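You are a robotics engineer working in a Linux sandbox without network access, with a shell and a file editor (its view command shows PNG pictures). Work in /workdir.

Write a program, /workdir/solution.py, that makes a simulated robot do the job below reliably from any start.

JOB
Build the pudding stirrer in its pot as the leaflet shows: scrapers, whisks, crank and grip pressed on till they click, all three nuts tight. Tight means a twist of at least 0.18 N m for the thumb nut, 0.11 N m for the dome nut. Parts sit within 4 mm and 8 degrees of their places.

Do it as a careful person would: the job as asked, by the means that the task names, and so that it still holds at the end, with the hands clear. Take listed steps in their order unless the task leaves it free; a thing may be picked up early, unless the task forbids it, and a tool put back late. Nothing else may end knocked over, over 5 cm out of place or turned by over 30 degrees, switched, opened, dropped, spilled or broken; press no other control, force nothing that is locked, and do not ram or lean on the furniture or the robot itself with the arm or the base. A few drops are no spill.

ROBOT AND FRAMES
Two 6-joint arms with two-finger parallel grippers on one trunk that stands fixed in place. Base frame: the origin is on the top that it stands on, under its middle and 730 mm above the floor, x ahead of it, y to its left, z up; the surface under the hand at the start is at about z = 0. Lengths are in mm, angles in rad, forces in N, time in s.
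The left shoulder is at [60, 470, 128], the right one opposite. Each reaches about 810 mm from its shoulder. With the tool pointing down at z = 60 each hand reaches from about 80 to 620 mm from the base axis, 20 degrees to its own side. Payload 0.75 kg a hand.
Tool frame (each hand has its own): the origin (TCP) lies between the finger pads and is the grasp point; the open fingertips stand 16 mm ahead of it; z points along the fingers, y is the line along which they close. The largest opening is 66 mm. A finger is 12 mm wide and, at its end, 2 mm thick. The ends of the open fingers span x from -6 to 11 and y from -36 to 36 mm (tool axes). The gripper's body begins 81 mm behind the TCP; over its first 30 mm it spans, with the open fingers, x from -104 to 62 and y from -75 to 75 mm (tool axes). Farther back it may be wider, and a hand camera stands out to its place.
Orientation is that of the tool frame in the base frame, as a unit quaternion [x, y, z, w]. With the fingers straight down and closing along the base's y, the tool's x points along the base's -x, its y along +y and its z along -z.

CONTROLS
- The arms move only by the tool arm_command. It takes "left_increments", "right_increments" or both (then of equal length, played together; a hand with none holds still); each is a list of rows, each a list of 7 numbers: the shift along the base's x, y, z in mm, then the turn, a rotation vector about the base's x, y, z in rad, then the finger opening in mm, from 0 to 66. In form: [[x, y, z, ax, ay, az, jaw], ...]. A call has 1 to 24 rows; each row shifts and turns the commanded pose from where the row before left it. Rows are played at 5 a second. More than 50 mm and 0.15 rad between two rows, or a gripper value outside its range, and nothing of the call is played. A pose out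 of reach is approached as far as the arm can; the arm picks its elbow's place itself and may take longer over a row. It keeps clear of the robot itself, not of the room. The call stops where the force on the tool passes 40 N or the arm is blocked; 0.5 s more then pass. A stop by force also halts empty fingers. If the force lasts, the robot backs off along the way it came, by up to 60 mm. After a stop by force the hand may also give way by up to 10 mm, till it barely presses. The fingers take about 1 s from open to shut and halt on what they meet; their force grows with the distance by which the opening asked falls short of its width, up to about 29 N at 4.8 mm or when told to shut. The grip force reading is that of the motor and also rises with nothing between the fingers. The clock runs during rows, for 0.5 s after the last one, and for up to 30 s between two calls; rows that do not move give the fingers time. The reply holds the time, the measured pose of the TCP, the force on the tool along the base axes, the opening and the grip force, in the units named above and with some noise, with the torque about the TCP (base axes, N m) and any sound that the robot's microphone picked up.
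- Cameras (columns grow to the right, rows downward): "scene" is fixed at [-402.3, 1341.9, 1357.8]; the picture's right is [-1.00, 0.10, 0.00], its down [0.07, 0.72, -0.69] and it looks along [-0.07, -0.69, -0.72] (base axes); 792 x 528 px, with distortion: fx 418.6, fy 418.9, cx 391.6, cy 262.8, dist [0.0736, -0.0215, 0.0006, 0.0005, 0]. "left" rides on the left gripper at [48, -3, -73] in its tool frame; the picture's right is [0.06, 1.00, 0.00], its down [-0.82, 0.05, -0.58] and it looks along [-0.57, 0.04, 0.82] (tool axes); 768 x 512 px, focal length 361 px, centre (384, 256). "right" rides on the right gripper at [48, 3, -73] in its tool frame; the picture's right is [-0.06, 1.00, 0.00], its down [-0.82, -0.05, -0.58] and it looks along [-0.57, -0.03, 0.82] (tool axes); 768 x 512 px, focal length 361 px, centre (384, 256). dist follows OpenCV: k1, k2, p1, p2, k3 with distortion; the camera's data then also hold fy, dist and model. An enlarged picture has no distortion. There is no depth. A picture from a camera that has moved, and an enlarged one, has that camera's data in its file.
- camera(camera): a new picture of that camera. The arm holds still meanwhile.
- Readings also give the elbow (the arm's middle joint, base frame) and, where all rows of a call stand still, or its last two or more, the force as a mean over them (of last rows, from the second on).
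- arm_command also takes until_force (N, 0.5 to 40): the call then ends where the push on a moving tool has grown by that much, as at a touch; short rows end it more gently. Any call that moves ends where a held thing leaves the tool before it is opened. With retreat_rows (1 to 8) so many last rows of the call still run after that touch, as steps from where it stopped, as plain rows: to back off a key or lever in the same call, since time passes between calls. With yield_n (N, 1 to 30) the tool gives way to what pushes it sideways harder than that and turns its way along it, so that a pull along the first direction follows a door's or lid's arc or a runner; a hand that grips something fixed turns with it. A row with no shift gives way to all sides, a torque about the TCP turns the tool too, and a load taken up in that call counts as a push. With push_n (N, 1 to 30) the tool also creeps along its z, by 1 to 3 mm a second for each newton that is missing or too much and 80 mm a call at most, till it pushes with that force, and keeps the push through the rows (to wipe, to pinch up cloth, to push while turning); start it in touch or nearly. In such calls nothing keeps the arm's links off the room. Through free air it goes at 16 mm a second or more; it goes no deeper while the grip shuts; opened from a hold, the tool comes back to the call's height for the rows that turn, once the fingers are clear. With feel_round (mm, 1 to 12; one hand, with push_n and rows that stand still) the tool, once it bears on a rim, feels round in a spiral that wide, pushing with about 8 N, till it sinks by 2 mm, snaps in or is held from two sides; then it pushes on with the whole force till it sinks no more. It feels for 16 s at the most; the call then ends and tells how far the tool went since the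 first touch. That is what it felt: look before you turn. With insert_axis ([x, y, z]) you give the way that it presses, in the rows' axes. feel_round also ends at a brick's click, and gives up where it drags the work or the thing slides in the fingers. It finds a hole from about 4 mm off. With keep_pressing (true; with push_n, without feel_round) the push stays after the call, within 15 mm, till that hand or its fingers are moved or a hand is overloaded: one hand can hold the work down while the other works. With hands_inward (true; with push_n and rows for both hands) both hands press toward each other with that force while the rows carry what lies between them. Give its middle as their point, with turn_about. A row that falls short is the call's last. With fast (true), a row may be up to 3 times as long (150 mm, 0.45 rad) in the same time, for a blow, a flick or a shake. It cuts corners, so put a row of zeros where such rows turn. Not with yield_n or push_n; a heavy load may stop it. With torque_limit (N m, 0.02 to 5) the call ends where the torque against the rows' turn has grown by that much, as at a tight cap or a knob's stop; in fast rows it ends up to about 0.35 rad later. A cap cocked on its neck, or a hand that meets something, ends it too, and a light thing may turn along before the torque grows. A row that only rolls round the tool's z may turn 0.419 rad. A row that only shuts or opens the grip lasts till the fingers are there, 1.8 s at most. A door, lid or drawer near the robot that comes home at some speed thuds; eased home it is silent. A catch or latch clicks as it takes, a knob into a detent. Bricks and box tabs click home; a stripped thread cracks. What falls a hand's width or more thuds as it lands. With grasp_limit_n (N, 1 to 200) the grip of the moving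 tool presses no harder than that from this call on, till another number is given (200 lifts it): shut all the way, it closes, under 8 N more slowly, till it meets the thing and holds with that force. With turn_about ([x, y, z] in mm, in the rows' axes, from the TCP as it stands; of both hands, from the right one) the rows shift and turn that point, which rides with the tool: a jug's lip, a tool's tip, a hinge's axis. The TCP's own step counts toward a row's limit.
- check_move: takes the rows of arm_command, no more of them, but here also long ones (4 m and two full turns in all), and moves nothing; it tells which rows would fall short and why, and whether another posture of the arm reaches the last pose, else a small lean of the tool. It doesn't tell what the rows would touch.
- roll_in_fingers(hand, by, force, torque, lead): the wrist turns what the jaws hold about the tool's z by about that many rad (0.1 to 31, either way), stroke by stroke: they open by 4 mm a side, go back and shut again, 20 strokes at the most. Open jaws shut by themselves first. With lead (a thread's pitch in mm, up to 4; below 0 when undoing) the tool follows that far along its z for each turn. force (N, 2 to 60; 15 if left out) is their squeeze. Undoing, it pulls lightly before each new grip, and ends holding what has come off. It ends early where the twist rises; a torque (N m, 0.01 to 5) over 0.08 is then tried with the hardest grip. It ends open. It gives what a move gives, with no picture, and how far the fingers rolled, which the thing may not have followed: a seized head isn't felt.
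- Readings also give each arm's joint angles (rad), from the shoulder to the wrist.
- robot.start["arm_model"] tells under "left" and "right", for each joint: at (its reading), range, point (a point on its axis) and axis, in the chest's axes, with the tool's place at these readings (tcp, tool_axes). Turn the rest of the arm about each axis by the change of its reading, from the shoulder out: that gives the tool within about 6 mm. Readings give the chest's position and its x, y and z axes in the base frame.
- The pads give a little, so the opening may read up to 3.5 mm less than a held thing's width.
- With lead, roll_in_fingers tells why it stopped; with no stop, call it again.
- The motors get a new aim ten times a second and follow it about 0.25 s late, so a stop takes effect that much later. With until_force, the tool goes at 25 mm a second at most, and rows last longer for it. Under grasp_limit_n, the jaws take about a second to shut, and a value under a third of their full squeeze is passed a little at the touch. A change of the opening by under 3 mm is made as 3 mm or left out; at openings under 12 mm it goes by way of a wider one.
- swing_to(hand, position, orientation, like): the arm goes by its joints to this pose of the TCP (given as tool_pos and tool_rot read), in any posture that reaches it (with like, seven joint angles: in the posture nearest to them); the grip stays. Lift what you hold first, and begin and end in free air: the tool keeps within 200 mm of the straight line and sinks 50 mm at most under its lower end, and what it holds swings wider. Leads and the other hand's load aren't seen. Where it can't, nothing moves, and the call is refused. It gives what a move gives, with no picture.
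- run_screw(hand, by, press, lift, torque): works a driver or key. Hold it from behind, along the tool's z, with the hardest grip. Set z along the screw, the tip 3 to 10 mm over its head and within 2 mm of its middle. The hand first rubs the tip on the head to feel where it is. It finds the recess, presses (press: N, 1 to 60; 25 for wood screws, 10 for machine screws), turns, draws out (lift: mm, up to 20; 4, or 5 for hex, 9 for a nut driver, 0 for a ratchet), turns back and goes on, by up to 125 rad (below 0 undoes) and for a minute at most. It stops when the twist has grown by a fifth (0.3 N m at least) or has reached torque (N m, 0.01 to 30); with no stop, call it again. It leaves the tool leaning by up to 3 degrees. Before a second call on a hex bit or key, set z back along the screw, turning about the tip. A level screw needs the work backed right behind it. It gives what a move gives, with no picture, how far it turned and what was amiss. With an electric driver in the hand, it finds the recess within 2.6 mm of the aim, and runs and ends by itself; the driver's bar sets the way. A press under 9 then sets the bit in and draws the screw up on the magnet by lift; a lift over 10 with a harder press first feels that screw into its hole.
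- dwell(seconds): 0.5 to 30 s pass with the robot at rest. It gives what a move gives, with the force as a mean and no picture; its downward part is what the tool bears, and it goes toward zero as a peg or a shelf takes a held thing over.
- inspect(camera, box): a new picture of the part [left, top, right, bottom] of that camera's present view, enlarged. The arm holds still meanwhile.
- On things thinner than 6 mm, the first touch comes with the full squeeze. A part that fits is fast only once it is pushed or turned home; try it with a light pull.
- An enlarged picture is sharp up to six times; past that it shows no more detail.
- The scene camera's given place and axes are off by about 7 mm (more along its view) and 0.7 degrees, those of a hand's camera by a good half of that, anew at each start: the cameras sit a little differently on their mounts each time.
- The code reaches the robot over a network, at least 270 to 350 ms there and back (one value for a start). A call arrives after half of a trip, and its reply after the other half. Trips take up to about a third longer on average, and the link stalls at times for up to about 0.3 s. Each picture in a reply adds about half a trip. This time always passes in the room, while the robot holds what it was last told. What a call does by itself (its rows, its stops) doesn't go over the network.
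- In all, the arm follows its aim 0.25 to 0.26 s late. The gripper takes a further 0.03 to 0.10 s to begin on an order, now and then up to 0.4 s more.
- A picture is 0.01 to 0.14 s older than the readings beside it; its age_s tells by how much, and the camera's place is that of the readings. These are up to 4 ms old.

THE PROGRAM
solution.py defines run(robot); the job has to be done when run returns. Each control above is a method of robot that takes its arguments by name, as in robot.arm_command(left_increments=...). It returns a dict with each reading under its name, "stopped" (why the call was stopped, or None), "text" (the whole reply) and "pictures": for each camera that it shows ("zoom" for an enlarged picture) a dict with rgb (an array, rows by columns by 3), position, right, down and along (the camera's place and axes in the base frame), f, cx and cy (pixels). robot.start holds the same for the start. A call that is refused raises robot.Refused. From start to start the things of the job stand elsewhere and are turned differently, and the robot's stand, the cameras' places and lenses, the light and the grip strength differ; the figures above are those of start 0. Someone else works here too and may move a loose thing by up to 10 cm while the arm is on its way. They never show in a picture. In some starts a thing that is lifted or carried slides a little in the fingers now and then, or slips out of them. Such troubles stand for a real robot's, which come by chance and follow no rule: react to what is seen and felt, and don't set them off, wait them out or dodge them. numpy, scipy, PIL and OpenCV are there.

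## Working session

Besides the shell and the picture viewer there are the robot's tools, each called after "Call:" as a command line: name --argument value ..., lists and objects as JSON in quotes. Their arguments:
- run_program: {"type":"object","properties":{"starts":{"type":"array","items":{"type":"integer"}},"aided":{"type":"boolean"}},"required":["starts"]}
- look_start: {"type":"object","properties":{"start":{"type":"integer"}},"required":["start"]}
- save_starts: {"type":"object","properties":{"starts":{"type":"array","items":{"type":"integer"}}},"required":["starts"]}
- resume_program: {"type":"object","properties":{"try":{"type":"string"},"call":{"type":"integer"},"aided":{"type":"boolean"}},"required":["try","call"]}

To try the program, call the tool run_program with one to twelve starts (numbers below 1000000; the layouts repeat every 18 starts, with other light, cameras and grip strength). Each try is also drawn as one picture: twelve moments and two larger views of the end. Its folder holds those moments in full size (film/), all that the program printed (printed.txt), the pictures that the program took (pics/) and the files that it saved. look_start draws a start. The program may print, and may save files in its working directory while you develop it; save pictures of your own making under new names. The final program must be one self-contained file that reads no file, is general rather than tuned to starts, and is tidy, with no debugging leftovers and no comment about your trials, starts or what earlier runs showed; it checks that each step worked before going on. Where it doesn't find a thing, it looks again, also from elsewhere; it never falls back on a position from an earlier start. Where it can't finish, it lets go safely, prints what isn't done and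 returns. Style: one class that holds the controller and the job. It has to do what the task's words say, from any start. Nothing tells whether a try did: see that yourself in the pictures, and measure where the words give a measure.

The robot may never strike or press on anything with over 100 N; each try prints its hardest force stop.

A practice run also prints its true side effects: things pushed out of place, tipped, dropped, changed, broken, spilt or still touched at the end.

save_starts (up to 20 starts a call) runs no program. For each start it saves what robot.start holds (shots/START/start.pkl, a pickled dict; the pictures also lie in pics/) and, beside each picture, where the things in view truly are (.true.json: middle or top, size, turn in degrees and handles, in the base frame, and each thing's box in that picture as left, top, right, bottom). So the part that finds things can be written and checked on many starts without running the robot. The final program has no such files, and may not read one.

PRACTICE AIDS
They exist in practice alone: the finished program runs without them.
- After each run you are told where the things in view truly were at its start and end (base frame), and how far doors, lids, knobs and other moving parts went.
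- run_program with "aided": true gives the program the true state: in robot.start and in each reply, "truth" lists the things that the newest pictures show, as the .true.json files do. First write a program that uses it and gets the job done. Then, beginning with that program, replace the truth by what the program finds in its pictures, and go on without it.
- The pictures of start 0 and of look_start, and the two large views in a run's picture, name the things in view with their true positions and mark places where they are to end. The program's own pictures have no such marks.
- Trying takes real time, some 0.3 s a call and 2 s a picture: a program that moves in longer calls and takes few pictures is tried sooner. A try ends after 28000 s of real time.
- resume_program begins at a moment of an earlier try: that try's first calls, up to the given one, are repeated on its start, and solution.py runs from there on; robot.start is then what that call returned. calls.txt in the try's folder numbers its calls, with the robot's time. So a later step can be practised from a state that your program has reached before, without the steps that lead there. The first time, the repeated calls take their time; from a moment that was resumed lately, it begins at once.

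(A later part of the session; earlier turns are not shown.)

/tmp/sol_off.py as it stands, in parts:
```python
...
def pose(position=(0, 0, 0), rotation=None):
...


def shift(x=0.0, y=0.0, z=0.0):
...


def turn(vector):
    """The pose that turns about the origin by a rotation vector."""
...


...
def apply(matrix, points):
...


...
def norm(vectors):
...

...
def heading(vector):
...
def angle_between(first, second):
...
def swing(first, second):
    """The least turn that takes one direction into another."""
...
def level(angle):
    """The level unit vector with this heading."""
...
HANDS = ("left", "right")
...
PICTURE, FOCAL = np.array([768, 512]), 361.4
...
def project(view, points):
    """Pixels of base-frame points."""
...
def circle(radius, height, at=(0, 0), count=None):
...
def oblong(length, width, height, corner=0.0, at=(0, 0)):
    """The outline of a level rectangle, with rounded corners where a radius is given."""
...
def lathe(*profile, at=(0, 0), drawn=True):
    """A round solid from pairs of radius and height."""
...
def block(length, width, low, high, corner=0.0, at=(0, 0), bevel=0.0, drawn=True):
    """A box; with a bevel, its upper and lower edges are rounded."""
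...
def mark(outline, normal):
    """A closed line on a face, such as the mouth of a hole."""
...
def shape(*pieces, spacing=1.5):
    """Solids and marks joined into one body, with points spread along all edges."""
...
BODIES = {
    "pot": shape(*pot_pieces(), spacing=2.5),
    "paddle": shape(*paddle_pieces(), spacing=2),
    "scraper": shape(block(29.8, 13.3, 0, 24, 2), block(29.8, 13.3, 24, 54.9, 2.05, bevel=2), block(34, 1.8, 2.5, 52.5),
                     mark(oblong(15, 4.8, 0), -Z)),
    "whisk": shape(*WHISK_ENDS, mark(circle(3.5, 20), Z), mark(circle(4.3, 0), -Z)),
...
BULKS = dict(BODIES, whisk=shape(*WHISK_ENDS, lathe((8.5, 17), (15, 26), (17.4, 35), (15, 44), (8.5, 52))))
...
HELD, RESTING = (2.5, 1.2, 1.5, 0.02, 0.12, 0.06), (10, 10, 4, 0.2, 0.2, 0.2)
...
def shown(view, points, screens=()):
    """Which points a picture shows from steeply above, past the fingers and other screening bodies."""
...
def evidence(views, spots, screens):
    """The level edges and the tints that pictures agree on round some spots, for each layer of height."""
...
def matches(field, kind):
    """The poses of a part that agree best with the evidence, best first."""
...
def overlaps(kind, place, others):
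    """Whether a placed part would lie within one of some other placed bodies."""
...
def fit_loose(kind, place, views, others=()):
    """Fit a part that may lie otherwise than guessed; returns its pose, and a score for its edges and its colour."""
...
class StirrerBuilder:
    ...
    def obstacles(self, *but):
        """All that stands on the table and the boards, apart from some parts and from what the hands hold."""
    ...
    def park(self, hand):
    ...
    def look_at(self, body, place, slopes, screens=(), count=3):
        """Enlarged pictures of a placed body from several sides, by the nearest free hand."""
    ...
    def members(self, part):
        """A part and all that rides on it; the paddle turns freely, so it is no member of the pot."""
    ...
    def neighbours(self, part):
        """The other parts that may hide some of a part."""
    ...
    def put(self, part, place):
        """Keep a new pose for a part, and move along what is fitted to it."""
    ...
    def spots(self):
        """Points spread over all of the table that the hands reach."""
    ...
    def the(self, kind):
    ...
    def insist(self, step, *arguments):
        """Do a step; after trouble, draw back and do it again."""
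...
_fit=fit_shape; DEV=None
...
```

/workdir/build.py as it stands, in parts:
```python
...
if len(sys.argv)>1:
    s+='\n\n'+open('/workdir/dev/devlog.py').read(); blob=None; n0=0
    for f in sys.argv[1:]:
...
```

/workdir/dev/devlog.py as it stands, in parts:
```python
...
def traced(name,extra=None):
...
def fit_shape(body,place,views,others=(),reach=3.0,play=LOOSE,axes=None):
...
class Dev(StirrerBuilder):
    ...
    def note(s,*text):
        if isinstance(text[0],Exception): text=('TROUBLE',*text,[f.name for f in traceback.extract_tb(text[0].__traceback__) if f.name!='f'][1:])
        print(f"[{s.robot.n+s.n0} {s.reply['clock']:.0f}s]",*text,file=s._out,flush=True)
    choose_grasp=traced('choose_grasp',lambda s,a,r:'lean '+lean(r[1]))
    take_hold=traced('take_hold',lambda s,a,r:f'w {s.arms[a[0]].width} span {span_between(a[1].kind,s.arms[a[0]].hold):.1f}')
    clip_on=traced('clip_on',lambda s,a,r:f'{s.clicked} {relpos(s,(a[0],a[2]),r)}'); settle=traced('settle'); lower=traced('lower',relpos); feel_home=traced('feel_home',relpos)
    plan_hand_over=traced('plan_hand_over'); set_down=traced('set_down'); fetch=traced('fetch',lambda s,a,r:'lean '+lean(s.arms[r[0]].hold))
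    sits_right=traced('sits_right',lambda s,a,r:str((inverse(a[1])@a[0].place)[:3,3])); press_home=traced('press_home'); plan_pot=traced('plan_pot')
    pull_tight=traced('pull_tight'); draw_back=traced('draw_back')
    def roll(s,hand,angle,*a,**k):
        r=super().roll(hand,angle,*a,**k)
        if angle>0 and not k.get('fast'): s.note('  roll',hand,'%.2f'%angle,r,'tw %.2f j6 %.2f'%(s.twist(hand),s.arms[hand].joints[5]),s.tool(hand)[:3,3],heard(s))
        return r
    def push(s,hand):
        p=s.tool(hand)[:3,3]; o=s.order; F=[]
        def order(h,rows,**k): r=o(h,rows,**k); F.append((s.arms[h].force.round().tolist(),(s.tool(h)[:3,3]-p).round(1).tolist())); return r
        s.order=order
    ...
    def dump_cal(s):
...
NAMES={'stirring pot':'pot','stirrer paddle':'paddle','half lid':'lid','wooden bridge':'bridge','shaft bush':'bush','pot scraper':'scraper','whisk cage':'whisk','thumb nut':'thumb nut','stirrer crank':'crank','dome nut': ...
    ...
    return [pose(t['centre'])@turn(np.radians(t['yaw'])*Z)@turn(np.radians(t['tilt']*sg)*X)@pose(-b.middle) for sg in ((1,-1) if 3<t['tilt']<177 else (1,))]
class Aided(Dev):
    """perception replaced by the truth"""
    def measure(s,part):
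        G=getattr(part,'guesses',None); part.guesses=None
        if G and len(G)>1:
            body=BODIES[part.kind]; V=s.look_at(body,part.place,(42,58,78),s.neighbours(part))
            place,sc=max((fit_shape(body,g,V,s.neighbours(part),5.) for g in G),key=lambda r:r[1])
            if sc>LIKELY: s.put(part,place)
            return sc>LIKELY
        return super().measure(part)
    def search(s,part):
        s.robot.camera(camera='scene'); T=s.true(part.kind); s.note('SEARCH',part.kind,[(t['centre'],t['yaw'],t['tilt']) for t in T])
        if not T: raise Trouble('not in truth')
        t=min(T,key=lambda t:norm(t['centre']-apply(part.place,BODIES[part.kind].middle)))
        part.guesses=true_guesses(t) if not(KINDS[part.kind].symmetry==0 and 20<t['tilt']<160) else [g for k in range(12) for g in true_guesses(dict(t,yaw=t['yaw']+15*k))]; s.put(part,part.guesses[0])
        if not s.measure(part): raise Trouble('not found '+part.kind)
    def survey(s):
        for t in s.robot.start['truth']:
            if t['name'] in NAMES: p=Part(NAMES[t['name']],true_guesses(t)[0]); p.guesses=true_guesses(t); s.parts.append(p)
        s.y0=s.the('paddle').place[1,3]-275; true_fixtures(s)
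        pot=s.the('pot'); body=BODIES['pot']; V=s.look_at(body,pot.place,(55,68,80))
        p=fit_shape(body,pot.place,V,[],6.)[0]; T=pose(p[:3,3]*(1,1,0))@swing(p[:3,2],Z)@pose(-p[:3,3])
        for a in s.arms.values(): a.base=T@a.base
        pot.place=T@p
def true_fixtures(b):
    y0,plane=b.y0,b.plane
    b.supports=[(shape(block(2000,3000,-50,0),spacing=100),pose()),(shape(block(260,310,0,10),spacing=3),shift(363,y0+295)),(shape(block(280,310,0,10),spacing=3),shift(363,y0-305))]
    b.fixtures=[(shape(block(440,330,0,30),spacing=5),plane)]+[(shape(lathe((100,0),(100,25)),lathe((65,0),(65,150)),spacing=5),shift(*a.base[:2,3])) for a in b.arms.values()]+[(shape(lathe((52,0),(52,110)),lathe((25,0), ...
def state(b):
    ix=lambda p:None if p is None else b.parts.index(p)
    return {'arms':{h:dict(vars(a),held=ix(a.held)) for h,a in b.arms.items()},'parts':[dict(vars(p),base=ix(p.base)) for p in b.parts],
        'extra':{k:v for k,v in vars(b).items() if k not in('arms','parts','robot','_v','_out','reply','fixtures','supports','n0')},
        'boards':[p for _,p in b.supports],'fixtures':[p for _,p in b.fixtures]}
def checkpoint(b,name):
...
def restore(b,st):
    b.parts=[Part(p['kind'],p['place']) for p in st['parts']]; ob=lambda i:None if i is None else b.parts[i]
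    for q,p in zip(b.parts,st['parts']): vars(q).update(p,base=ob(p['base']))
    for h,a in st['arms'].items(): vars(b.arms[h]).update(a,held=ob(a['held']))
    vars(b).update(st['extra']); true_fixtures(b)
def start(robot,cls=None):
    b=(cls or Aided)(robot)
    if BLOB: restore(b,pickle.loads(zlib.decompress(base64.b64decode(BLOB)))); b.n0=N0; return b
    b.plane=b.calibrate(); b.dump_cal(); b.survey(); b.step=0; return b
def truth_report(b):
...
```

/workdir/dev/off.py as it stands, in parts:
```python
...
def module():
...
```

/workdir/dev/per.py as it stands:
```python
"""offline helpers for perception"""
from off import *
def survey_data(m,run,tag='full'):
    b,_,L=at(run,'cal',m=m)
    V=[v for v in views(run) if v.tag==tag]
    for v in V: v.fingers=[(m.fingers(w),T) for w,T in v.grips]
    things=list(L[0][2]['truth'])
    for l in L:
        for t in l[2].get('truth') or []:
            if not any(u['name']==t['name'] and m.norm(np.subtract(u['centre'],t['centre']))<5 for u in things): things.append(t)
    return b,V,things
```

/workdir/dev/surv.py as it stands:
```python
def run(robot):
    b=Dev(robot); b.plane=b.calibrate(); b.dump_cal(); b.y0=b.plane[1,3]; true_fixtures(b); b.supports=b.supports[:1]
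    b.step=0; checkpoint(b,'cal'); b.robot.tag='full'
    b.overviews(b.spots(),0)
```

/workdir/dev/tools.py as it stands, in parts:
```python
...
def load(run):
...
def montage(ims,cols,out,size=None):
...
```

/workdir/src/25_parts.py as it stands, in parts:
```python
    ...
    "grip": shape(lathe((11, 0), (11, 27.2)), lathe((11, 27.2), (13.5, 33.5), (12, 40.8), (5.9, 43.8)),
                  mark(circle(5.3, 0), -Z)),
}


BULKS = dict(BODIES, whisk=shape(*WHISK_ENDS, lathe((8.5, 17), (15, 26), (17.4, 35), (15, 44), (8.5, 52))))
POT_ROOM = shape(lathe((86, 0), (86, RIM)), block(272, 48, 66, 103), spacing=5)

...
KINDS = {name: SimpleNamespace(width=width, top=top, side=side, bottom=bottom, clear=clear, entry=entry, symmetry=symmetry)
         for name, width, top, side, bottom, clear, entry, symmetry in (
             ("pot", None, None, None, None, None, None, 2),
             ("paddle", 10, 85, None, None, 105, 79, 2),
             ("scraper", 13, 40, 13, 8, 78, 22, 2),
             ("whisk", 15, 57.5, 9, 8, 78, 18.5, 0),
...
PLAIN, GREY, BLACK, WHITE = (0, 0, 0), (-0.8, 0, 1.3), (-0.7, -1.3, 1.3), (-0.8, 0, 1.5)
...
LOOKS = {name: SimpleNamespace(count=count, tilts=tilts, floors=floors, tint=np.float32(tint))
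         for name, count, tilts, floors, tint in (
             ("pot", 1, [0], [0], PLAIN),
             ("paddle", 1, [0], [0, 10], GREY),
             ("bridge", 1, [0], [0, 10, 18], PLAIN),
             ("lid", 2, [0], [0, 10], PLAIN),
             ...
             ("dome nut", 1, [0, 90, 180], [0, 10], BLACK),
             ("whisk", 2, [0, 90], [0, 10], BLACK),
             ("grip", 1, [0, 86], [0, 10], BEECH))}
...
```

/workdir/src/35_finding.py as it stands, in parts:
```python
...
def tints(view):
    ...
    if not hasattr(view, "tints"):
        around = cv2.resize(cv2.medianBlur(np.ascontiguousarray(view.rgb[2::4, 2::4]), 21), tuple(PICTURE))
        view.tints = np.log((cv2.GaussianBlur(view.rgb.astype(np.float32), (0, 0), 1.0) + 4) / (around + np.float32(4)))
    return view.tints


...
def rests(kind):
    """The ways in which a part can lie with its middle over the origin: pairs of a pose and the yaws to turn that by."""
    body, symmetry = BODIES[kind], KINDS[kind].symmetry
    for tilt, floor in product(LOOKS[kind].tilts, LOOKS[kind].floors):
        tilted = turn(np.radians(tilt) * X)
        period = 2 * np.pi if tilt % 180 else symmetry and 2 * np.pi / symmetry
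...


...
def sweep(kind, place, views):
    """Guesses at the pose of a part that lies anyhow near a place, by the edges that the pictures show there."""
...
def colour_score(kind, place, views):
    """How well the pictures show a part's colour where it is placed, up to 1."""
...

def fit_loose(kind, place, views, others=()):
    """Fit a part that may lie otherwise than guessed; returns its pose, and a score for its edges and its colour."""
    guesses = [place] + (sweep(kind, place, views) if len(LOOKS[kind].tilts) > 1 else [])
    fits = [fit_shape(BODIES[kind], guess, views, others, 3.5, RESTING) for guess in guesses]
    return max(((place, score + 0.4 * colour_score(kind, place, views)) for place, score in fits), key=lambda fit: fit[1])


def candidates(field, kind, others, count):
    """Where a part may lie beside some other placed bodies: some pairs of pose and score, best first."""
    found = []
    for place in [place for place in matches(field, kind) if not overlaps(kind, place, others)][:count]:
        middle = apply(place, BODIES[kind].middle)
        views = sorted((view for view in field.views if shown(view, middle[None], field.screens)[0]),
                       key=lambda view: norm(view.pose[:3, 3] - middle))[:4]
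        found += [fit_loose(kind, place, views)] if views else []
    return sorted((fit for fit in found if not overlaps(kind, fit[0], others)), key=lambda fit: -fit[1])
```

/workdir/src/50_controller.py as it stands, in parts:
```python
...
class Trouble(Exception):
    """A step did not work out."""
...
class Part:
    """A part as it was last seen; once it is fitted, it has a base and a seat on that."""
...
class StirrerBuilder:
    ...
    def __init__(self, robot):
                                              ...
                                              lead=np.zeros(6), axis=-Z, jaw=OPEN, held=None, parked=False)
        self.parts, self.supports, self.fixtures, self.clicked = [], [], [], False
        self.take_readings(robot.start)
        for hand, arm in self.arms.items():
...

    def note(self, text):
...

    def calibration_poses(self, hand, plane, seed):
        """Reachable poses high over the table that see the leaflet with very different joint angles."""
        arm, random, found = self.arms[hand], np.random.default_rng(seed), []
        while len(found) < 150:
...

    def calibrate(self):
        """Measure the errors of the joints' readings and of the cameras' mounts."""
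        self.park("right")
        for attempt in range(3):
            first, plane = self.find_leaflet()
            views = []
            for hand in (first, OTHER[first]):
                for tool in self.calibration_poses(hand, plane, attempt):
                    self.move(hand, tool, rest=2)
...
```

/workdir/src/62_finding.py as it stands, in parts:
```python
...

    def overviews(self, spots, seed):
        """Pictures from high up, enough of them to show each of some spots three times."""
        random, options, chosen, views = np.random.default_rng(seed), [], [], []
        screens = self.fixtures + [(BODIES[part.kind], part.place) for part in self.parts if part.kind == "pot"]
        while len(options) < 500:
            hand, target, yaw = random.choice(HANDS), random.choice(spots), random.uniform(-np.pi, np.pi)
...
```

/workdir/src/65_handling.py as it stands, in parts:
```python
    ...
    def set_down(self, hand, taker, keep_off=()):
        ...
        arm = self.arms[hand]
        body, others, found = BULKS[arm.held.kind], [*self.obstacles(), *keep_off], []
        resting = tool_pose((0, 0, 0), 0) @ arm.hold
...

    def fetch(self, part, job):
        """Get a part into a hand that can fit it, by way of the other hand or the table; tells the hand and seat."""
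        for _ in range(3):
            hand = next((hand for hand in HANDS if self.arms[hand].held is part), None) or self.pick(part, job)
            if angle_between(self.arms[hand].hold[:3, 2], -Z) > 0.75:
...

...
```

```bash
cd /workdir && cat > /tmp/c.py <<'E'
import sys,time; sys.path.insert(0,'/workdir/dev')
from per import *
m=module(); m.fit_shape=m._fit; TR=pickle.load(open('dev/truefits.pkl','rb')); k=sys.argv[1]; body=m.BODIES[k]
for run in sys.argv[2:]:
    b,V,things=survey_data(m,run); S=b.spots(); pot=[(m.BULKS['pot'],t[1]) for t in TR[run] if t[0]=='pot']
    F=m.evidence(V,S,b.fixtures+pot); found=[(m.BULKS[t[0]],t[1]) for t in TR[run] if t[0] not in (k,'grip')]
    print(run,[(m.apply(t[1],body.middle).round().tolist(),t[1][:3,2].round(2).tolist(),round(t[2],2)) for t in TR[run] if t[0]==k])
    ims=[]
    for p in [p for p in m.matches(F,k) if not m.overlaps(k,p,found)][:6]:
        c=m.apply(p,body.middle); W=sorted((v for v in V if m.shown(v,c[None],F.screens)[0]),key=lambda v:m.norm(v.pose[:3,3]-c))[:4]
        q,sc=m.fit_loose(k,p,W); print('  ',c.round(),p[:3,2],'->',m.apply(q,body.middle).round(),q[:3,2],'%.2f'%sc,len(W))
E
python3 /tmp/c.py whisk runs/036_start31 runs/036_start29
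```

```text
runs/036_start31 [([338.0, 410.0, 42.0], [-0.01, 0.01, 1.0], np.float64(0.58)), ([276.0, 534.0, 27.0], [0.53, -0.82, 0.21], np.float64(0.54))]
   [247. 542.  18.] [-0.75 -0.66  0.  ] -> [245. 539.  20.] [-0.76 -0.65 -0.09] 0.73 2
   [248. 570.  18.] [-0.69  0.72  0.  ] -> [251. 566.  21.] [-0.68  0.71 -0.18] 0.77 2
   [338. 410.  41.] [0. 0. 1.] -> [338. 410.  42.] [-0.  0.  1.] 0.95 4
   [270. 575.  18.] [0.41 0.91 0.  ] -> [269. 557.  11.] [-0.35  0.93 -0.08] 0.50 3
   [280. 542.  18.] [ 0.75 -0.66  0.  ] -> [281. 539.  23.] [ 0.78 -0.63  0.03] 0.93 2
   [320. 418.   8.] [-0.96  0.29  0.  ] -> [321. 416.  11.] [-0.94  0.31 -0.14] 0.63 3
runs/036_start29 [([330.0, 210.0, 42.0], [-0.0, -0.0, 1.0], np.float64(0.61)), ([265.0, 139.0, 27.0], [-0.27, -0.96, 0.01], np.float64(0.63))]
   [328. 210.  41.] [0. 0. 1.] -> [330. 210.  42.] [-0. -0.  1.] 0.93 3
   [268. 162.  41.] [0. 0. 1.] -> [268. 163.  46.] [-0.18  0.03  0.98] 0.75 3
   [290. 150.  18.] [ 0.85 -0.52  0.  ] -> [288. 135.  22.] [ 0.98 -0.08  0.16] 0.57 4
   [280. 180.  18.] [0.41 0.91 0.  ] -> [278. 179.  25.] [ 0.34  0.94 -0.06] 0.63 3
   [310. 210.   8.] [-1.   -0.04  0.  ] -> [311. 210.   7.] [-0.99 -0.03 -0.13] 0.51 4
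   [480. 618.   8.] [ 1.   -0.04  0.  ] -> [481. 621.   4.] [ 1.    0.02 -0.07] 0.48 3
```

```bash
cd /workdir && cat > /tmp/d.py <<'E'
import sys,time; sys.path.insert(0,'/workdir/dev')
from per import *
m=module(); m.fit_shape=m._fit
ims=[]
for run,c in (('runs/036_start31',(270,540,25)),('runs/036_start29',(268,150,25))):
    b,V,things=survey_data(m,run); c=np.array(c,float)
    print([t for t in things if 'whisk' in t['name']])
    W=sorted((v for v in V if m.shown(v,c[None],b.fixtures)[0]),key=lambda v:m.norm(v.pose[:3,3]-c))[:3]
    while len(W)<3: W.append(W[-1])
    for v in W:
        u=m.project(v,c).astype(int); im=np.pad(v.rgb,((70,70),(70,70),(0,0)))[u[1]:u[1]+140,u[0]:u[0]+140]
        ims.append(im)
montage(ims,3,'pics/w1.png',(420,420))
E
python3 /tmp/d.py
```

```text
[{'name': 'whisk cage', 'centre': [330.0, 410.0, 41.0], 'size': [34.0, 34.0, 62.0], 'yaw': -90.0, 'tilt': 0, 'foot_top_z': [10.0, 72.0]}, {'name': 'whisk cage', 'centre': [272.0, 534.0, 27.0], 'size': [34.0, 34.0, 62.0], 'yaw': 132.0, 'tilt': 90, 'foot_top_z': [10.0, 44.0]}]
[{'name': 'whisk cage', 'centre': [330.0, 210.0, 41.0], 'size': [34.0, 34.0, 62.0], 'yaw': -90.0, 'tilt': 0, 'foot_top_z': [10.0, 72.0]}, {'name': 'whisk cage', 'centre': [265.0, 140.0, 27.0], 'size': [34.0, 34.0, 62.0], 'yaw': 44.0, 'tilt': 90, 'foot_top_z': [10.0, 44.0]}]
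```

View /workdir/pics/w1.png

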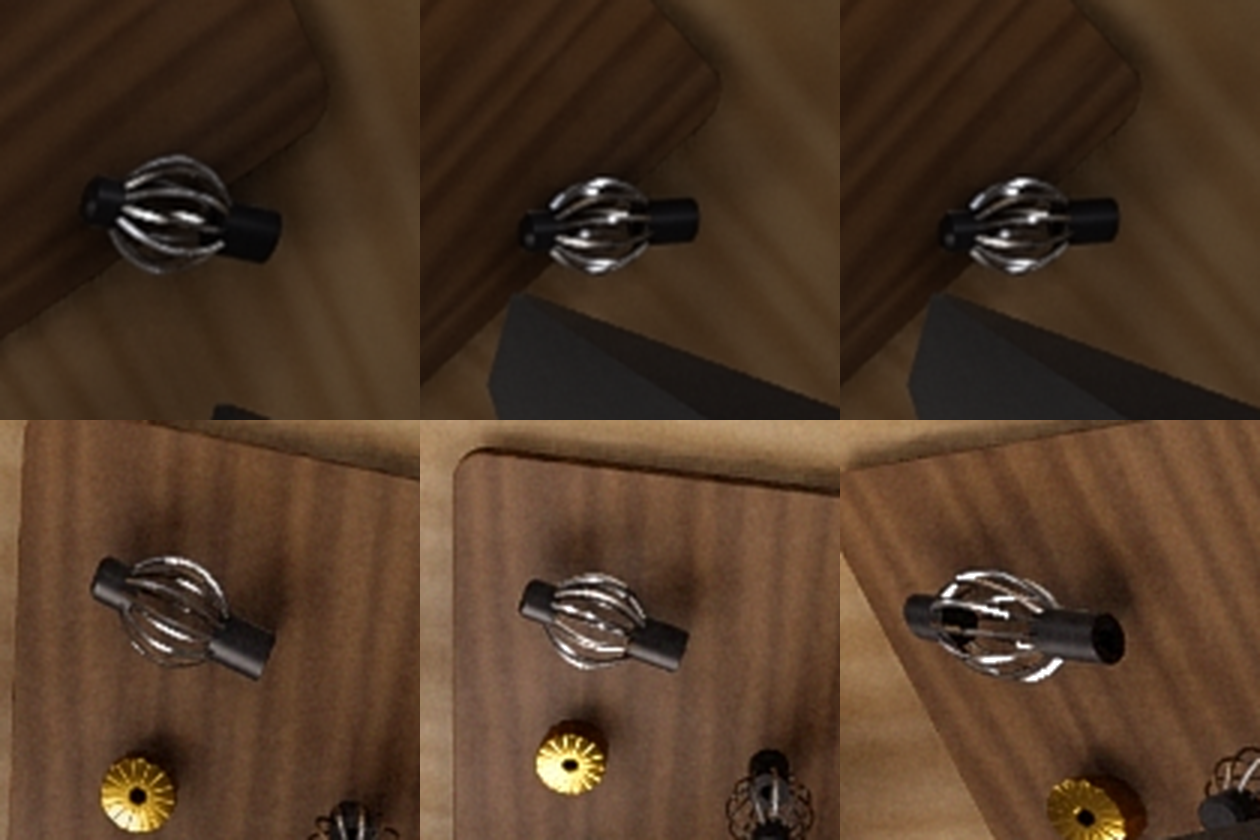

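```bash
cd /workdir && python3 - <<'E'
p='src/35_finding.py'; s=open(p).read()
s=s.replace("body, symmetry = BODIES[kind], KINDS[kind].symmetry\n    for tilt","body, symmetry = BULKS[kind], KINDS[kind].symmetry\n    for tilt")
open(p,'w').write(s)
p='src/25_parts.py'; s=open(p).read()
s=s.replace('("whisk", 2, [0, 90], [0, 10], BLACK)','("whisk", 2, [0, 90, 108], [0, 10], BLACK)')
open(p,'w').write(s)
E
ls -d runs/036* | xargs -n5 -P2 python3 dev/evalp.py
```

```text
31 32s padd 100|42 brid 86|37 lid 83,80|32 cran 97|0 scra 120,110|55 thum 118,114|77 bush 112|84 dome 119|97 whis 96,95|38 grip 109|64
19 35s padd 89|39 brid 75|33 lid 75,74|41 cran 90|45 scra 123,99|53 thum 117,117|60 bush 115|63 dome 123|102 whis 104,103|0 grip 97|77
32 31s padd 89|46 brid 79|32 lid 88,83|43 cran 102|53 scra 93,83|49 thum 127,121|53 bush 108|85 dome 116|90 whis 109,100|68 grip 73|60
27 33s padd 95|45 brid 78|47 lid 84,82|41 cran 102|0 scra 104,103|61 thum 123,112|71 bush 103|74 dome 115|84 whis 93,87|44 grip 111|63
33 30s padd 89|42 brid 77|0 lid 87,78|0 cran 92|47 scra 116,101|53 thum 122,119|64 bush 108|90 dome 121|93 whis 111,99|75 grip 71|65
28 33s padd 90|35 brid 82|46 lid 87,84|30 cran 101|0 scra 116,109T|50 thum 125,124|61 bush 116|84 dome 116|89 whis 107,105|59 grip 88|59
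34 33s padd 107|43 brid 76|32 lid 80,79|29 cran 105|78 scra 104,96|54 thum 126,123|76 bush 107|96 dome 120|95 whis 107,98|77 grip 82|61
29 34s padd 92|40 brid 81|45 lid 85,85|47 cran 111|0 scra 109,105|54 thum 119,114|89 bush 103|72 dome 115|78 whis 94,93|52 grip 97|73
35 32s padd 88|33 brid 83|30 lid 86,85|30 cran 97|0 scra 96,86|50 thum 123,116|49 bush 105|65 dome 116|96 whis 104T,92|0 grip 77|64
30 32s padd 102|46 brid 67|32 lid 80,79|0 cran 96|0 scra 111,103|53 thum 119,109|65 bush 97|85 dome 112|94 whis 110,99|48 grip 96|48
```

```bash
cd /workdir && python3 - <<'E'
p='src/25_parts.py'; s=open(p).read()
s=s.replace('''                  mark(circle(5.3, 0), -Z)),
}
''','''                  mark(circle(5.3, 0), -Z)),
    "narrow board": shape(block(260, 310, 0, 10, 12), spacing=3),
    "wide board": shape(block(280, 310, 0, 10, 12), spacing=3),
}
BOARDS = ("narrow board", "wide board")
''')
s=s.replace('''             ("pot", 1, [0], [0], PLAIN),
''','''             ("narrow board", 1, [0], [0], PLAIN),
             ("wide board", 1, [0], [0], PLAIN),
             ("pot", 1, [0], [0], PLAIN),
''')
open(p,'w').write(s)
p='src/35_finding.py'; s=open(p).read()
s=s.replace("body, symmetry = BULKS[kind], KINDS[kind].symmetry\n","body, symmetry = BULKS[kind], KINDS[kind].symmetry if kind in KINDS else 2\n")
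open(p,'w').write(s)
E
cat > /tmp/e.py <<'E'
import sys,time; sys.path.insert(0,'/workdir/dev')
from per import *
m=module(); m.fit_shape=m._fit; TR=pickle.load(open('dev/truefits.pkl','rb'))
for run in sys.argv[1:]:
    b,V,things=survey_data(m,run); S=b.spots(); t0=time.time()
    F=m.evidence(V,S,b.fixtures); C=[]
    for k in m.BOARDS: C+=[(k,p,s) for p,s in m.candidates(F,k,[],4)]
    C.sort(key=lambda c:-c[2]); print(run,'%.0fs'%(time.time()-t0),[(k[:1],p[:2,3].round().tolist(),round(s,2)) for k,p,s in C[:5]])
    B=[C[0]]+[c for c in C if not m.overlaps(c[0],c[1],[(m.BODIES[C[0][0]],C[0][1])])][:1]; feet=[]
    for k,p,s in B:
        p,s=m._fit(m.BODIES[k],p,[v for v in V if m.shown(v,p[None,:3,3])[0]],(),2.,m.RESTING)
        print('   ',k,p[:3,3],p[:2,2]*1000,'%.1f %.2f'%(np.degrees(m.heading(p[:3,0])),s)); feet+=list(m.apply(p,m.oblong(200,200,0)))
    feet=np.array(feet); A=np.c_[feet[:,:2],np.ones(len(feet))]; c=np.linalg.lstsq(A,feet[:,2],rcond=None)[0]
    print('    slope',c*(1000,1000,1),'res',np.abs(A@c-feet[:,2]).max().round(2),'lowest',[(t[0][:2],round(float(min(q[2]-c@(q[0],q[1],1) for q in m.apply(t[1],m.BULKS[t[0]].corners))),1)) for t in TR[run]])
E
ls -d runs/036* | xargs -n5 -P2 python3 /tmp/e.py | sed 's/np.float64//g'
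```

```text
runs/036_start31 4s [('w', [373.0, -188.0], (0.73)), ('n', [372.0, 410.0], (0.71)), ('n', [373.0, -199.0], (0.64)), ('n', [373.0, -177.0], (0.55)), ('w', [374.0, 420.0], (0.48))]
    wide board [ 373.35 -189.09   -0.7 ] [ 2.31 -0.79] 90.2 0.74
    narrow board [372.39 409.78  -0.85] [ -7.6 -12.6] 90.0 0.71
    slope [ 2.66  0.45 -1.82] res 1.92 lowest [('po', -0.6), ('pa', 6.8), ('li', 12.2), ('li', 12.2), ('br', 19.1), ('bu', -5.8), ('sc', 10.8), ('wh', 12.0), ('th', 1.6), ('sc', 9.3), ('wh', 11.8), ('th', -8.1), ('cr', 4.9), ('do', 5.4), ('gr', 8.1)]
runs/036_start32 4s [('n', [355.0, 407.0], (0.75)), ('w', [362.0, -207.0], (0.75)), ('n', [361.0, -197.0], (0.69)), ('w', [355.0, 397.0], (0.57)), ('w', [356.0, 417.0], (0.55))]
    narrow board [354.71 407.05  -0.58] [-7.76 -7.32] 89.6 0.75
    wide board [ 361.58 -207.27   -1.67] [-3.23 -2.36] 92.5 0.75
    slope [ 5.53  2.13 -3.32] res 0.83 lowest [('po', 1.1), ('pa', 9.1), ('li', 12.3), ('li', 3.2), ('br', 18.3), ('bu', 1.2), ('sc', -1.0), ('wh', 9.8), ('th', 8.8), ('sc', 0.4), ('wh', 9.4), ('th', 9.1), ('cr', 11.4), ('do', 2.1), ('gr', -0.0)]
runs/036_start33 4s [('w', [357.0, -198.0], (0.73)), ('n', [372.0, 407.0], (0.73)), ('w', [372.0, 416.0], (0.54)), ('n', [356.0, -208.0], (0.5)), ('w', [372.0, 395.0], (0.5))]
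    wide board [ 356.74 -198.33   -2.83] [7.52 0.4 ] 93.4 0.73
    narrow board [371.61 406.64  -1.8 ] [9.05 1.86] 89.3 0.73
    slope [-8.22  1.61  0.51] res 0.52 lowest [('po', -0.3), ('pa', 5.8), ('li', 11.4), ('li', 12.2), ('br', 18.0), ('bu', 9.8), ('sc', 0.7), ('wh', 10.8), ('th', 7.9), ('sc', 8.1), ('wh', -27.5), ('th', 1.0), ('cr', 9.6), ('do', 0.4), ('gr', 2.0)]
runs/036_start34 4s [('w', [355.0, -195.0], (0.73)), ('n', [362.0, 410.0], (0.72)), ('n', [354.0, -184.0], (0.63)), ('w', [363.0, 419.0], (0.56)), ('w', [362.0, 400.0], (0.55))]
    wide board [ 355.01 -194.6    -2.91] [11.88 -1.13] 93.3 0.73
    narrow board [362.09 409.86  -2.21] [ 3.92 -7.2 ] 90.1 0.72
    slope [-7.93  1.54  0.12] res 1.05 lowest [('po', 0.5), ('pa', 9.1), ('li', 12.5), ('li', -0.9), ('br', 18.1), ('bu', 10.9), ('sc', -2.9), ('wh', 9.8), ('th', 8.5), ('sc', -3.6), ('wh', -0.5), ('th', -0.9), ('cr', 10.3), ('do', -0.1), ('gr', 0.3)]
runs/036_start35 3s [('w', [366.0, -193.0], (0.66)), ('n', [367.0, 407.0], (0.62)), ('n', [366.0, -182.0], (0.58)), ('n', [366.0, -203.0], (0.55)), ('n', [341.0, -206.0], (0.48))]
    wide board [ 365.58 -192.61   -1.99] [ 3.05 -8.84] 89.9 0.66
    narrow board [367.94 407.92  -1.21] [ 5.49 -2.51] 89.7 0.64
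    slope [-4.28  1.75 -0.22] res 0.96 lowest [('po', 0.8), ('pa', 9.7), ('li', 13.6), ('li', 13.6), ('br', 18.9), ('bu', 1.2), ('sc', -2.2), ('wh', 10.8), ('th', 9.8), ('sc', 9.4), ('wh', -1.9), ('th', 7.6), ('cr', 11.7), ('do', 15.2), ('gr', 0.3)]
runs/036_start19 4s [('w', [362.0, -181.0], (0.78)), ('n', [373.0, 407.0], (0.72)), ('n', [362.0, -171.0], (0.65)), ('w', [373.0, 397.0], (0.58)), ('w', [373.0, 418.0], (0.54))]
    wide board [ 361.75 -181.24   -1.35] [ 7.3  -0.24] 90.4 0.78
    narrow board [372.92 407.26  -3.11] [10.64 -7.82] 89.6 0.72
    slope [-9.09 -2.12  1.35] res 1.36 lowest [('po', -2.2), ('pa', 9.6), ('li', 12.1), ('li', 8.7), ('br', 17.1), ('bu', -1.2), ('sc', 8.4), ('wh', 11.1), ('th', 9.9), ('sc', 9.5), ('wh', 0.3), ('th', -2.5), ('cr', 10.0), ('gr', 4.6), ('do', -1.2)]
runs/036_start27 4s [('w', [360.0, -294.0], (0.68)), ('n', [368.0, 308.0], (0.66)), ('n', [360.0, -283.0], (0.66)), ('n', [360.0, -303.0], (0.52)), ('w', [360.0, -250.0], (0.48))]
    wide board [ 360.3  -293.94   -2.5 ] [0.91 1.45] 89.4 0.71
    narrow board [367.6  307.62  -4.79] [-2.77 -7.62] 89.1 0.66
    slope [ 0.86 -3.12 -3.94] res 1.46 lowest [('po', 0.3), ('pa', 9.1), ('li', 12.8), ('li', 12.9), ('br', 17.8), ('bu', 1.2), ('sc', -5.2), ('wh', 11.4), ('th', 8.5), ('sc', 9.2), ('wh', -1.6), ('th', -0.7), ('cr', 10.5), ('do', 11.2), ('gr', 11.9)]
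runs/036_start28 4s [('w', [363.0, -341.0], (0.85)), ('n', [362.0, 260.0], (0.76)), ('n', [363.0, -351.0], (0.69)), ('n', [362.0, -329.0], (0.6)), ('w', [363.0, 250.0], (0.59))]
    wide board [ 362.77 -340.53   -0.69] [ 0.27 -0.86] 90.0 0.85
    narrow board [362.37 259.85  -1.15] [-2.68  0.54] 90.1 0.76
    slope [ 1.2  -0.67 -1.38] res 0.33 lowest [('po', 1.0), ('pa', 9.8), ('li', 12.2), ('li', 12.3), ('br', 18.9), ('bu', 11.0), ('sc', -1.0), ('wh', 9.2), ('th', 10.1), ('sc', 3.7), ('wh', -1.5), ('th', 9.2), ('cr', 11.2), ('do', 1.0), ('gr', 1.0)]
runs/036_start29 5s [('w', [354.0, -391.0], (0.76)), ('n', [366.0, 209.0], (0.68)), ('n', [353.0, -380.0], (0.65)), ('n', [341.0, 234.0], (0.51)), ('w', [366.0, 199.0], (0.47))]
    wide board [ 353.51 -390.75    0.62] [ 1.01 -2.69] 90.4 0.77
    narrow board [365.77 209.21  -0.85] [-2.17 -9.64] 89.8 0.68
    slope [ 0.42 -1.59 -0.41] res 1.55 lowest [('po', 0.7), ('pa', 10.7), ('li', 10.6), ('li', 2.2), ('br', 18.0), ('sc', 2.4), ('wh', 11.5), ('th', 10.4), ('sc', 0.6), ('wh', 10.2), ('th', 0.3), ('cr', 9.5), ('do', -0.3), ('gr', 9.5), ('bu', -1.5)]
runs/036_start30 3s [('n', [363.0, 307.0], (0.69)), ('w', [367.0, -293.0], (0.62)), ('n', [367.0, -282.0], (0.53)), ('w', [320.0, -293.0], (0.47)), ('n', [336.0, -308.0], (0.42))]
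    narrow board [362.53 306.58   1.01] [ -3.56 -10.41] 89.7 0.69
    wide board [ 366.5  -293.27    0.31] [-7.05  5.1 ] 89.6 0.61
    slope [ 5.31  1.33 -1.29] res 1.13 lowest [('po', -1.6), ('pa', 13.0), ('li', 12.7), ('li', 10.3), ('br', 19.6), ('bu', 0.9), ('sc', -0.5), ('wh', 11.0), ('th', -1.9), ('sc', -0.0), ('wh', -0.9), ('th', 0.8), ('cr', 11.6), ('do', 0.9), ('gr', 10.5)]
```

```bash
cd /workdir && python3 - <<'E'
p='src/35_finding.py'; s=open(p).read()
a=s.index('def fit_loose(')
s=s[:a]+'''def fit_loose(kind, place, views, others=()):
    """Fit a part that may lie otherwise than guessed; it is scored by its edges and by its colour."""
    guesses = [place] + (sweep(kind, place, views) if len(LOOKS[kind].tilts) > 1 else [])
    guesses += [place @ turn(np.pi / 2 * Z)] * (kind == "paddle")
    fits = [fit_shape(BODIES[kind], guess, views, others, 3.5, RESTING) for guess in guesses]
    return max((SimpleNamespace(kind=kind, place=place, score=score + 0.4 * colour_score(kind, place, views))
                for place, score in fits), key=lambda find: find.score)


def candidates(field, kinds, others=()):
    """Where parts of some kinds may lie, apart from each other and from some placed bodies; best first."""
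    finds, kept = [], []
    for kind in kinds:
        places = [place for place in matches(field, kind) if not overlaps(kind, place, others)]
        for place in places[:9 if len(LOOKS[kind].tilts) > 1 else 4]:
            middle = apply(place, BODIES[kind].middle)
            views = sorted((view for view in field.views if shown(view, middle[None], field.screens)[0]),
                           key=lambda view: norm(view.pose[:3, 3] - middle))[:8 if kind in BOARDS else 4]
            finds += [fit_loose(kind, place, views)] if views else []
    for find in sorted(finds, key=lambda find: -find.score):
        if not overlaps(find.kind, find.place, [*others, *((BULKS[each.kind], each.place) for each in kept)]):
            kept.append(find)
    return kept


def levelling(feet):
    """The motion that brings some points of a nearly level plane to z = 0."""
    slope_x, slope_y, height = np.linalg.lstsq(np.c_[feet[:, :2], np.ones(len(feet))], feet[:, 2], rcond=None)[0]
    return swing((-slope_x, -slope_y, 1), Z) @ shift(z=-height)


def facing(place, direction):
    """Of the two poses of a part that looks the same after half a turn, the one whose x is nearer to a direction."""
    return place if place[:3, 0] @ direction > 0 else place @ turn(np.pi * Z)
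'''
s=s.replace('''        around = cv2.resize(cv2.medianBlur(np.ascontiguousarray(view.rgb[2::4, 2::4]), 21), tuple(PICTURE))
''','''        step = round(4 * view.f / FOCAL)
        around = cv2.resize(cv2.medianBlur(np.ascontiguousarray(view.rgb[step // 2::step, step // 2::step]), 21), tuple(PICTURE))
''')
open(p,'w').write(s)
p='src/25_parts.py'; s=open(p).read()
s=s.replace('''POT_ROOM = ''','''TABLE, LEAFLET = shape(block(2000, 3000, -50, 0), spacing=100), shape(block(440, 330, 0, 30), spacing=5)
ARM_FOOT = shape(lathe((100, 0), (100, 25)), lathe((65, 0), (65, 150)), spacing=5)
TRUNK = shape(lathe((52, 0), (52, 110), at=(20, 5)), lathe((25, 0), (25, 330), at=(-15, 5)), spacing=5)
POT_ROOM = ''')
open(p,'w').write(s)
p='src/62_finding.py'; s=open(p).read()
s=s.replace('''        screens = self.fixtures + [(BODIES[part.kind], part.place) for part in self.parts if part.kind == "pot"]
        while len(options) < 500:''','''        screens = self.screens()
        while len(options) < 500:''')
s=s.replace('''    def overviews(self''','''    def screens(self):
        """The large things that hide parts of the table."""
        return self.fixtures + [(BODIES[part.kind], part.place) for part in self.parts if part.kind == "pot"]

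    def overviews(self''')
s+='''
    def survey(self, leaflet):
        """Find the boards and all parts, and level the calibrated frame on the table."""
        self.supports = [(TABLE, pose())]
        self.fixtures = [(LEAFLET, leaflet), (TRUNK, pose())] + [(ARM_FOOT, shift(*arm.shoulder[:2, 3])) for arm in self.arms.values()]
        spots, views = self.spots(), []
        for _ in range(3):
            views += self.overviews(spots)
            field = evidence(views, spots, self.fixtures)
            finds = candidates(field, ["pot"])[:1] + candidates(field, BOARDS)[:2]
            if len(finds) == 3 and min(find.score for find in finds) > 0.45:
                break
        else:
            raise Trouble("the pot and the two boards are not to be seen")
        motion = levelling(np.vstack([apply(find.place, oblong(200, 200, 0)) for find in finds]))
        for arm in self.arms.values():
            arm.base = motion @ arm.base
        for view in views:
            view.pose, view.fingers = motion @ view.pose, [(body, motion @ place) for body, place in view.fingers]
        pot, *boards = [shift(*(motion @ find.place)[:2, 3]) @ turn(heading(find.place[:3, 0]) * Z) for find in finds]
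        self.supports += [(BODIES[find.kind], board) for find, board in zip(finds[1:], boards)]
        self.parts = [Part("pot", facing(pot, -Y))]
        self.find_parts(evidence(views, spots, self.screens()))

    def find_parts(self, field):
        """Take each loose part to be where it shows best; those in doubt are then looked at closely."""
        doubtful = []
        for kind in [kind for kind in LOOKS if kind in KINDS and kind != "pot"]:
            finds = candidates(field, [kind], self.obstacles())
            for k in range(LOOKS[kind].count):
                self.parts.append(Part(kind, finds[k].place if k < len(finds) else shift(z=-300)))
                rival = max([0.45] + [find.score for find in finds[LOOKS[kind].count:]])
                doubtful += self.parts[-1:] if k >= len(finds) or finds[k].score < rival + 0.15 else []
        for part in doubtful:
            self.insist(self.locate, part)
        self.stands = [(BULKS["bridge"], self.the("bridge").place)]

    def search(self, part):
        """Look for a part round the spot where it was, then all over the table."""
        spots, last = self.spots(), part.place
        others = self.obstacles(*self.members(part), *(other for other in self.parts if other.base is part))
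        for radius in (130, 260, np.inf, np.inf):
            near = spots[norm((spots - last[:3, 3])[:, :2]) < radius]
            views = self.overviews(near) if len(near) else []
            screens = self.fixtures if part.kind == "pot" else self.screens()
            for find in candidates(evidence(views, near, screens), [part.kind], others)[:3] if views else ():
                self.put(part, facing(find.place, last[:3, 0]) if KINDS[part.kind].symmetry == 2 else find.place)
                if self.measure(part):
                    return
                self.put(part, last)
        raise Trouble(f"the {part.kind} is nowhere to be seen")
'''
s=s.replace('def overviews(self, spots, seed):','def overviews(self, spots):').replace('random, options, chosen, views = np.random.default_rng(seed), [], [], []','random, options, chosen, views = self.random, [], [], []')
open(p,'w').write(s)
p='src/50_controller.py'; s=open(p).read()
s=s.replace('''        self.parts, self.supports, self.fixtures, self.clicked = [], [], [], False
''','''        self.parts, self.supports, self.fixtures, self.stands = [], [], [], []
        self.random, self.clicked = np.random.default_rng(0), False
''')
s=s.replace('def calibration_poses(self, hand, plane, seed):','def calibration_poses(self, hand, plane):').replace('self.arms[hand], np.random.default_rng(seed), []','self.arms[hand], self.random, []').replace('self.calibration_poses(hand, plane, attempt)','self.calibration_poses(hand, plane)').replace('for attempt in range(3):\n            first, plane','for _ in range(3):\n            first, plane')
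open(p,'w').write(s)
p='src/65_handling.py'; s=open(p).read()
s=s.replace('[*self.obstacles(), *keep_off], []','[*self.obstacles(), *self.stands, *keep_off], []')
open(p,'w').write(s)

p='dev/devlog.py'; s=open(p).read()
s=s.replace("""'boards':[p for _,p in b.supports],'fixtures':[p for _,p in b.fixtures]}""","""'boards':[(next(k for k,x in BODIES.items() if x is o),p) for o,p in b.supports[1:]],'leaflet':b.fixtures[0][1],'stands':[p for _,p in b.stands]}""")
s=s.replace("'fixtures','supports','n0')","'fixtures','supports','stands','n0')")
s=s.replace("""    vars(b).update(st['extra']); true_fixtures(b)
""","""    vars(b).update(st['extra'])
    if 'leaflet' not in st: return true_fixtures(b)
    b.supports=[(TABLE,pose())]+[(BODIES[k],p) for k,p in st['boards']]; b.stands=[(BULKS['bridge'],p) for p in st['stands']]
    b.fixtures=[(LEAFLET,st['leaflet']),(TRUNK,pose())]+[(ARM_FOOT,shift(*a.shoulder[:2,3])) for a in b.arms.values()]
""")
a=s.index('class Aided(Dev)'); b=s.index('def true_fixtures')
s=s[:a]+s[b:]
s=s.replace("b=(cls or Aided)(robot)","b=Dev(robot)").replace("b.plane=b.calibrate(); b.dump_cal(); b.survey(); b.step=0; return b","""plane=b.calibrate(); b.dump_cal(); b.robot.tag='full'; b.verbose=False; t=time.time(); b.survey(plane); b.verbose=True; b.robot.tag=''; b.step=0
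    T=[t for t in robot.start.get('truth') or [] if t['name'] in NAMES]
    b.note('SURVEY %.0fs'%(time.time()-t),[(p.kind,*apply(p.place,BODIES[p.kind].middle).round().astype(int).tolist(),int(np.degrees(angle_between(p.place[:3,2],Z))),int(min([norm((apply(p.place,BODIES[p.kind].middle)-t['centre'])[:2]) for t in T if NAMES[t['name']]==p.kind]+[999]))) for p in b.parts]); return b""")
s=s.replace("    pull_tight=traced('pull_tight');","    search=traced('search'); pull_tight=traced('pull_tight');")
open(p,'w').write(s)
E
cat > dev/surv2.py <<'E'
def run(robot):
    b=start(robot); checkpoint(b,'s0'); R=np.random.default_rng(1)
    for k,p in sorted(enumerate(b.parts),key=lambda kp:kp[1].place[1,3]):
        b.robot.tag=f'p{k}'; b.look_at(BODIES[p.kind],p.place,(42,58,78),b.neighbours(p))
    n=0
    while n<5:
        k=R.integers(1,15); p=b.parts[k]; T=shift(*(R.uniform(15,80)*level(R.uniform(0,6.3)))[:2])@p.place
        b.robot.tag=f'e{k}_{n}'; b.note('EMPTY',b.robot.tag,T.round(4).tolist()); n+=1
        b.look_at(BODIES[p.kind],T,(42,58,78),b.neighbours(p))
    for h in HANDS: b.park(h)
E
python3 build.py dev/surv2.py
```

```text
(no output)
```

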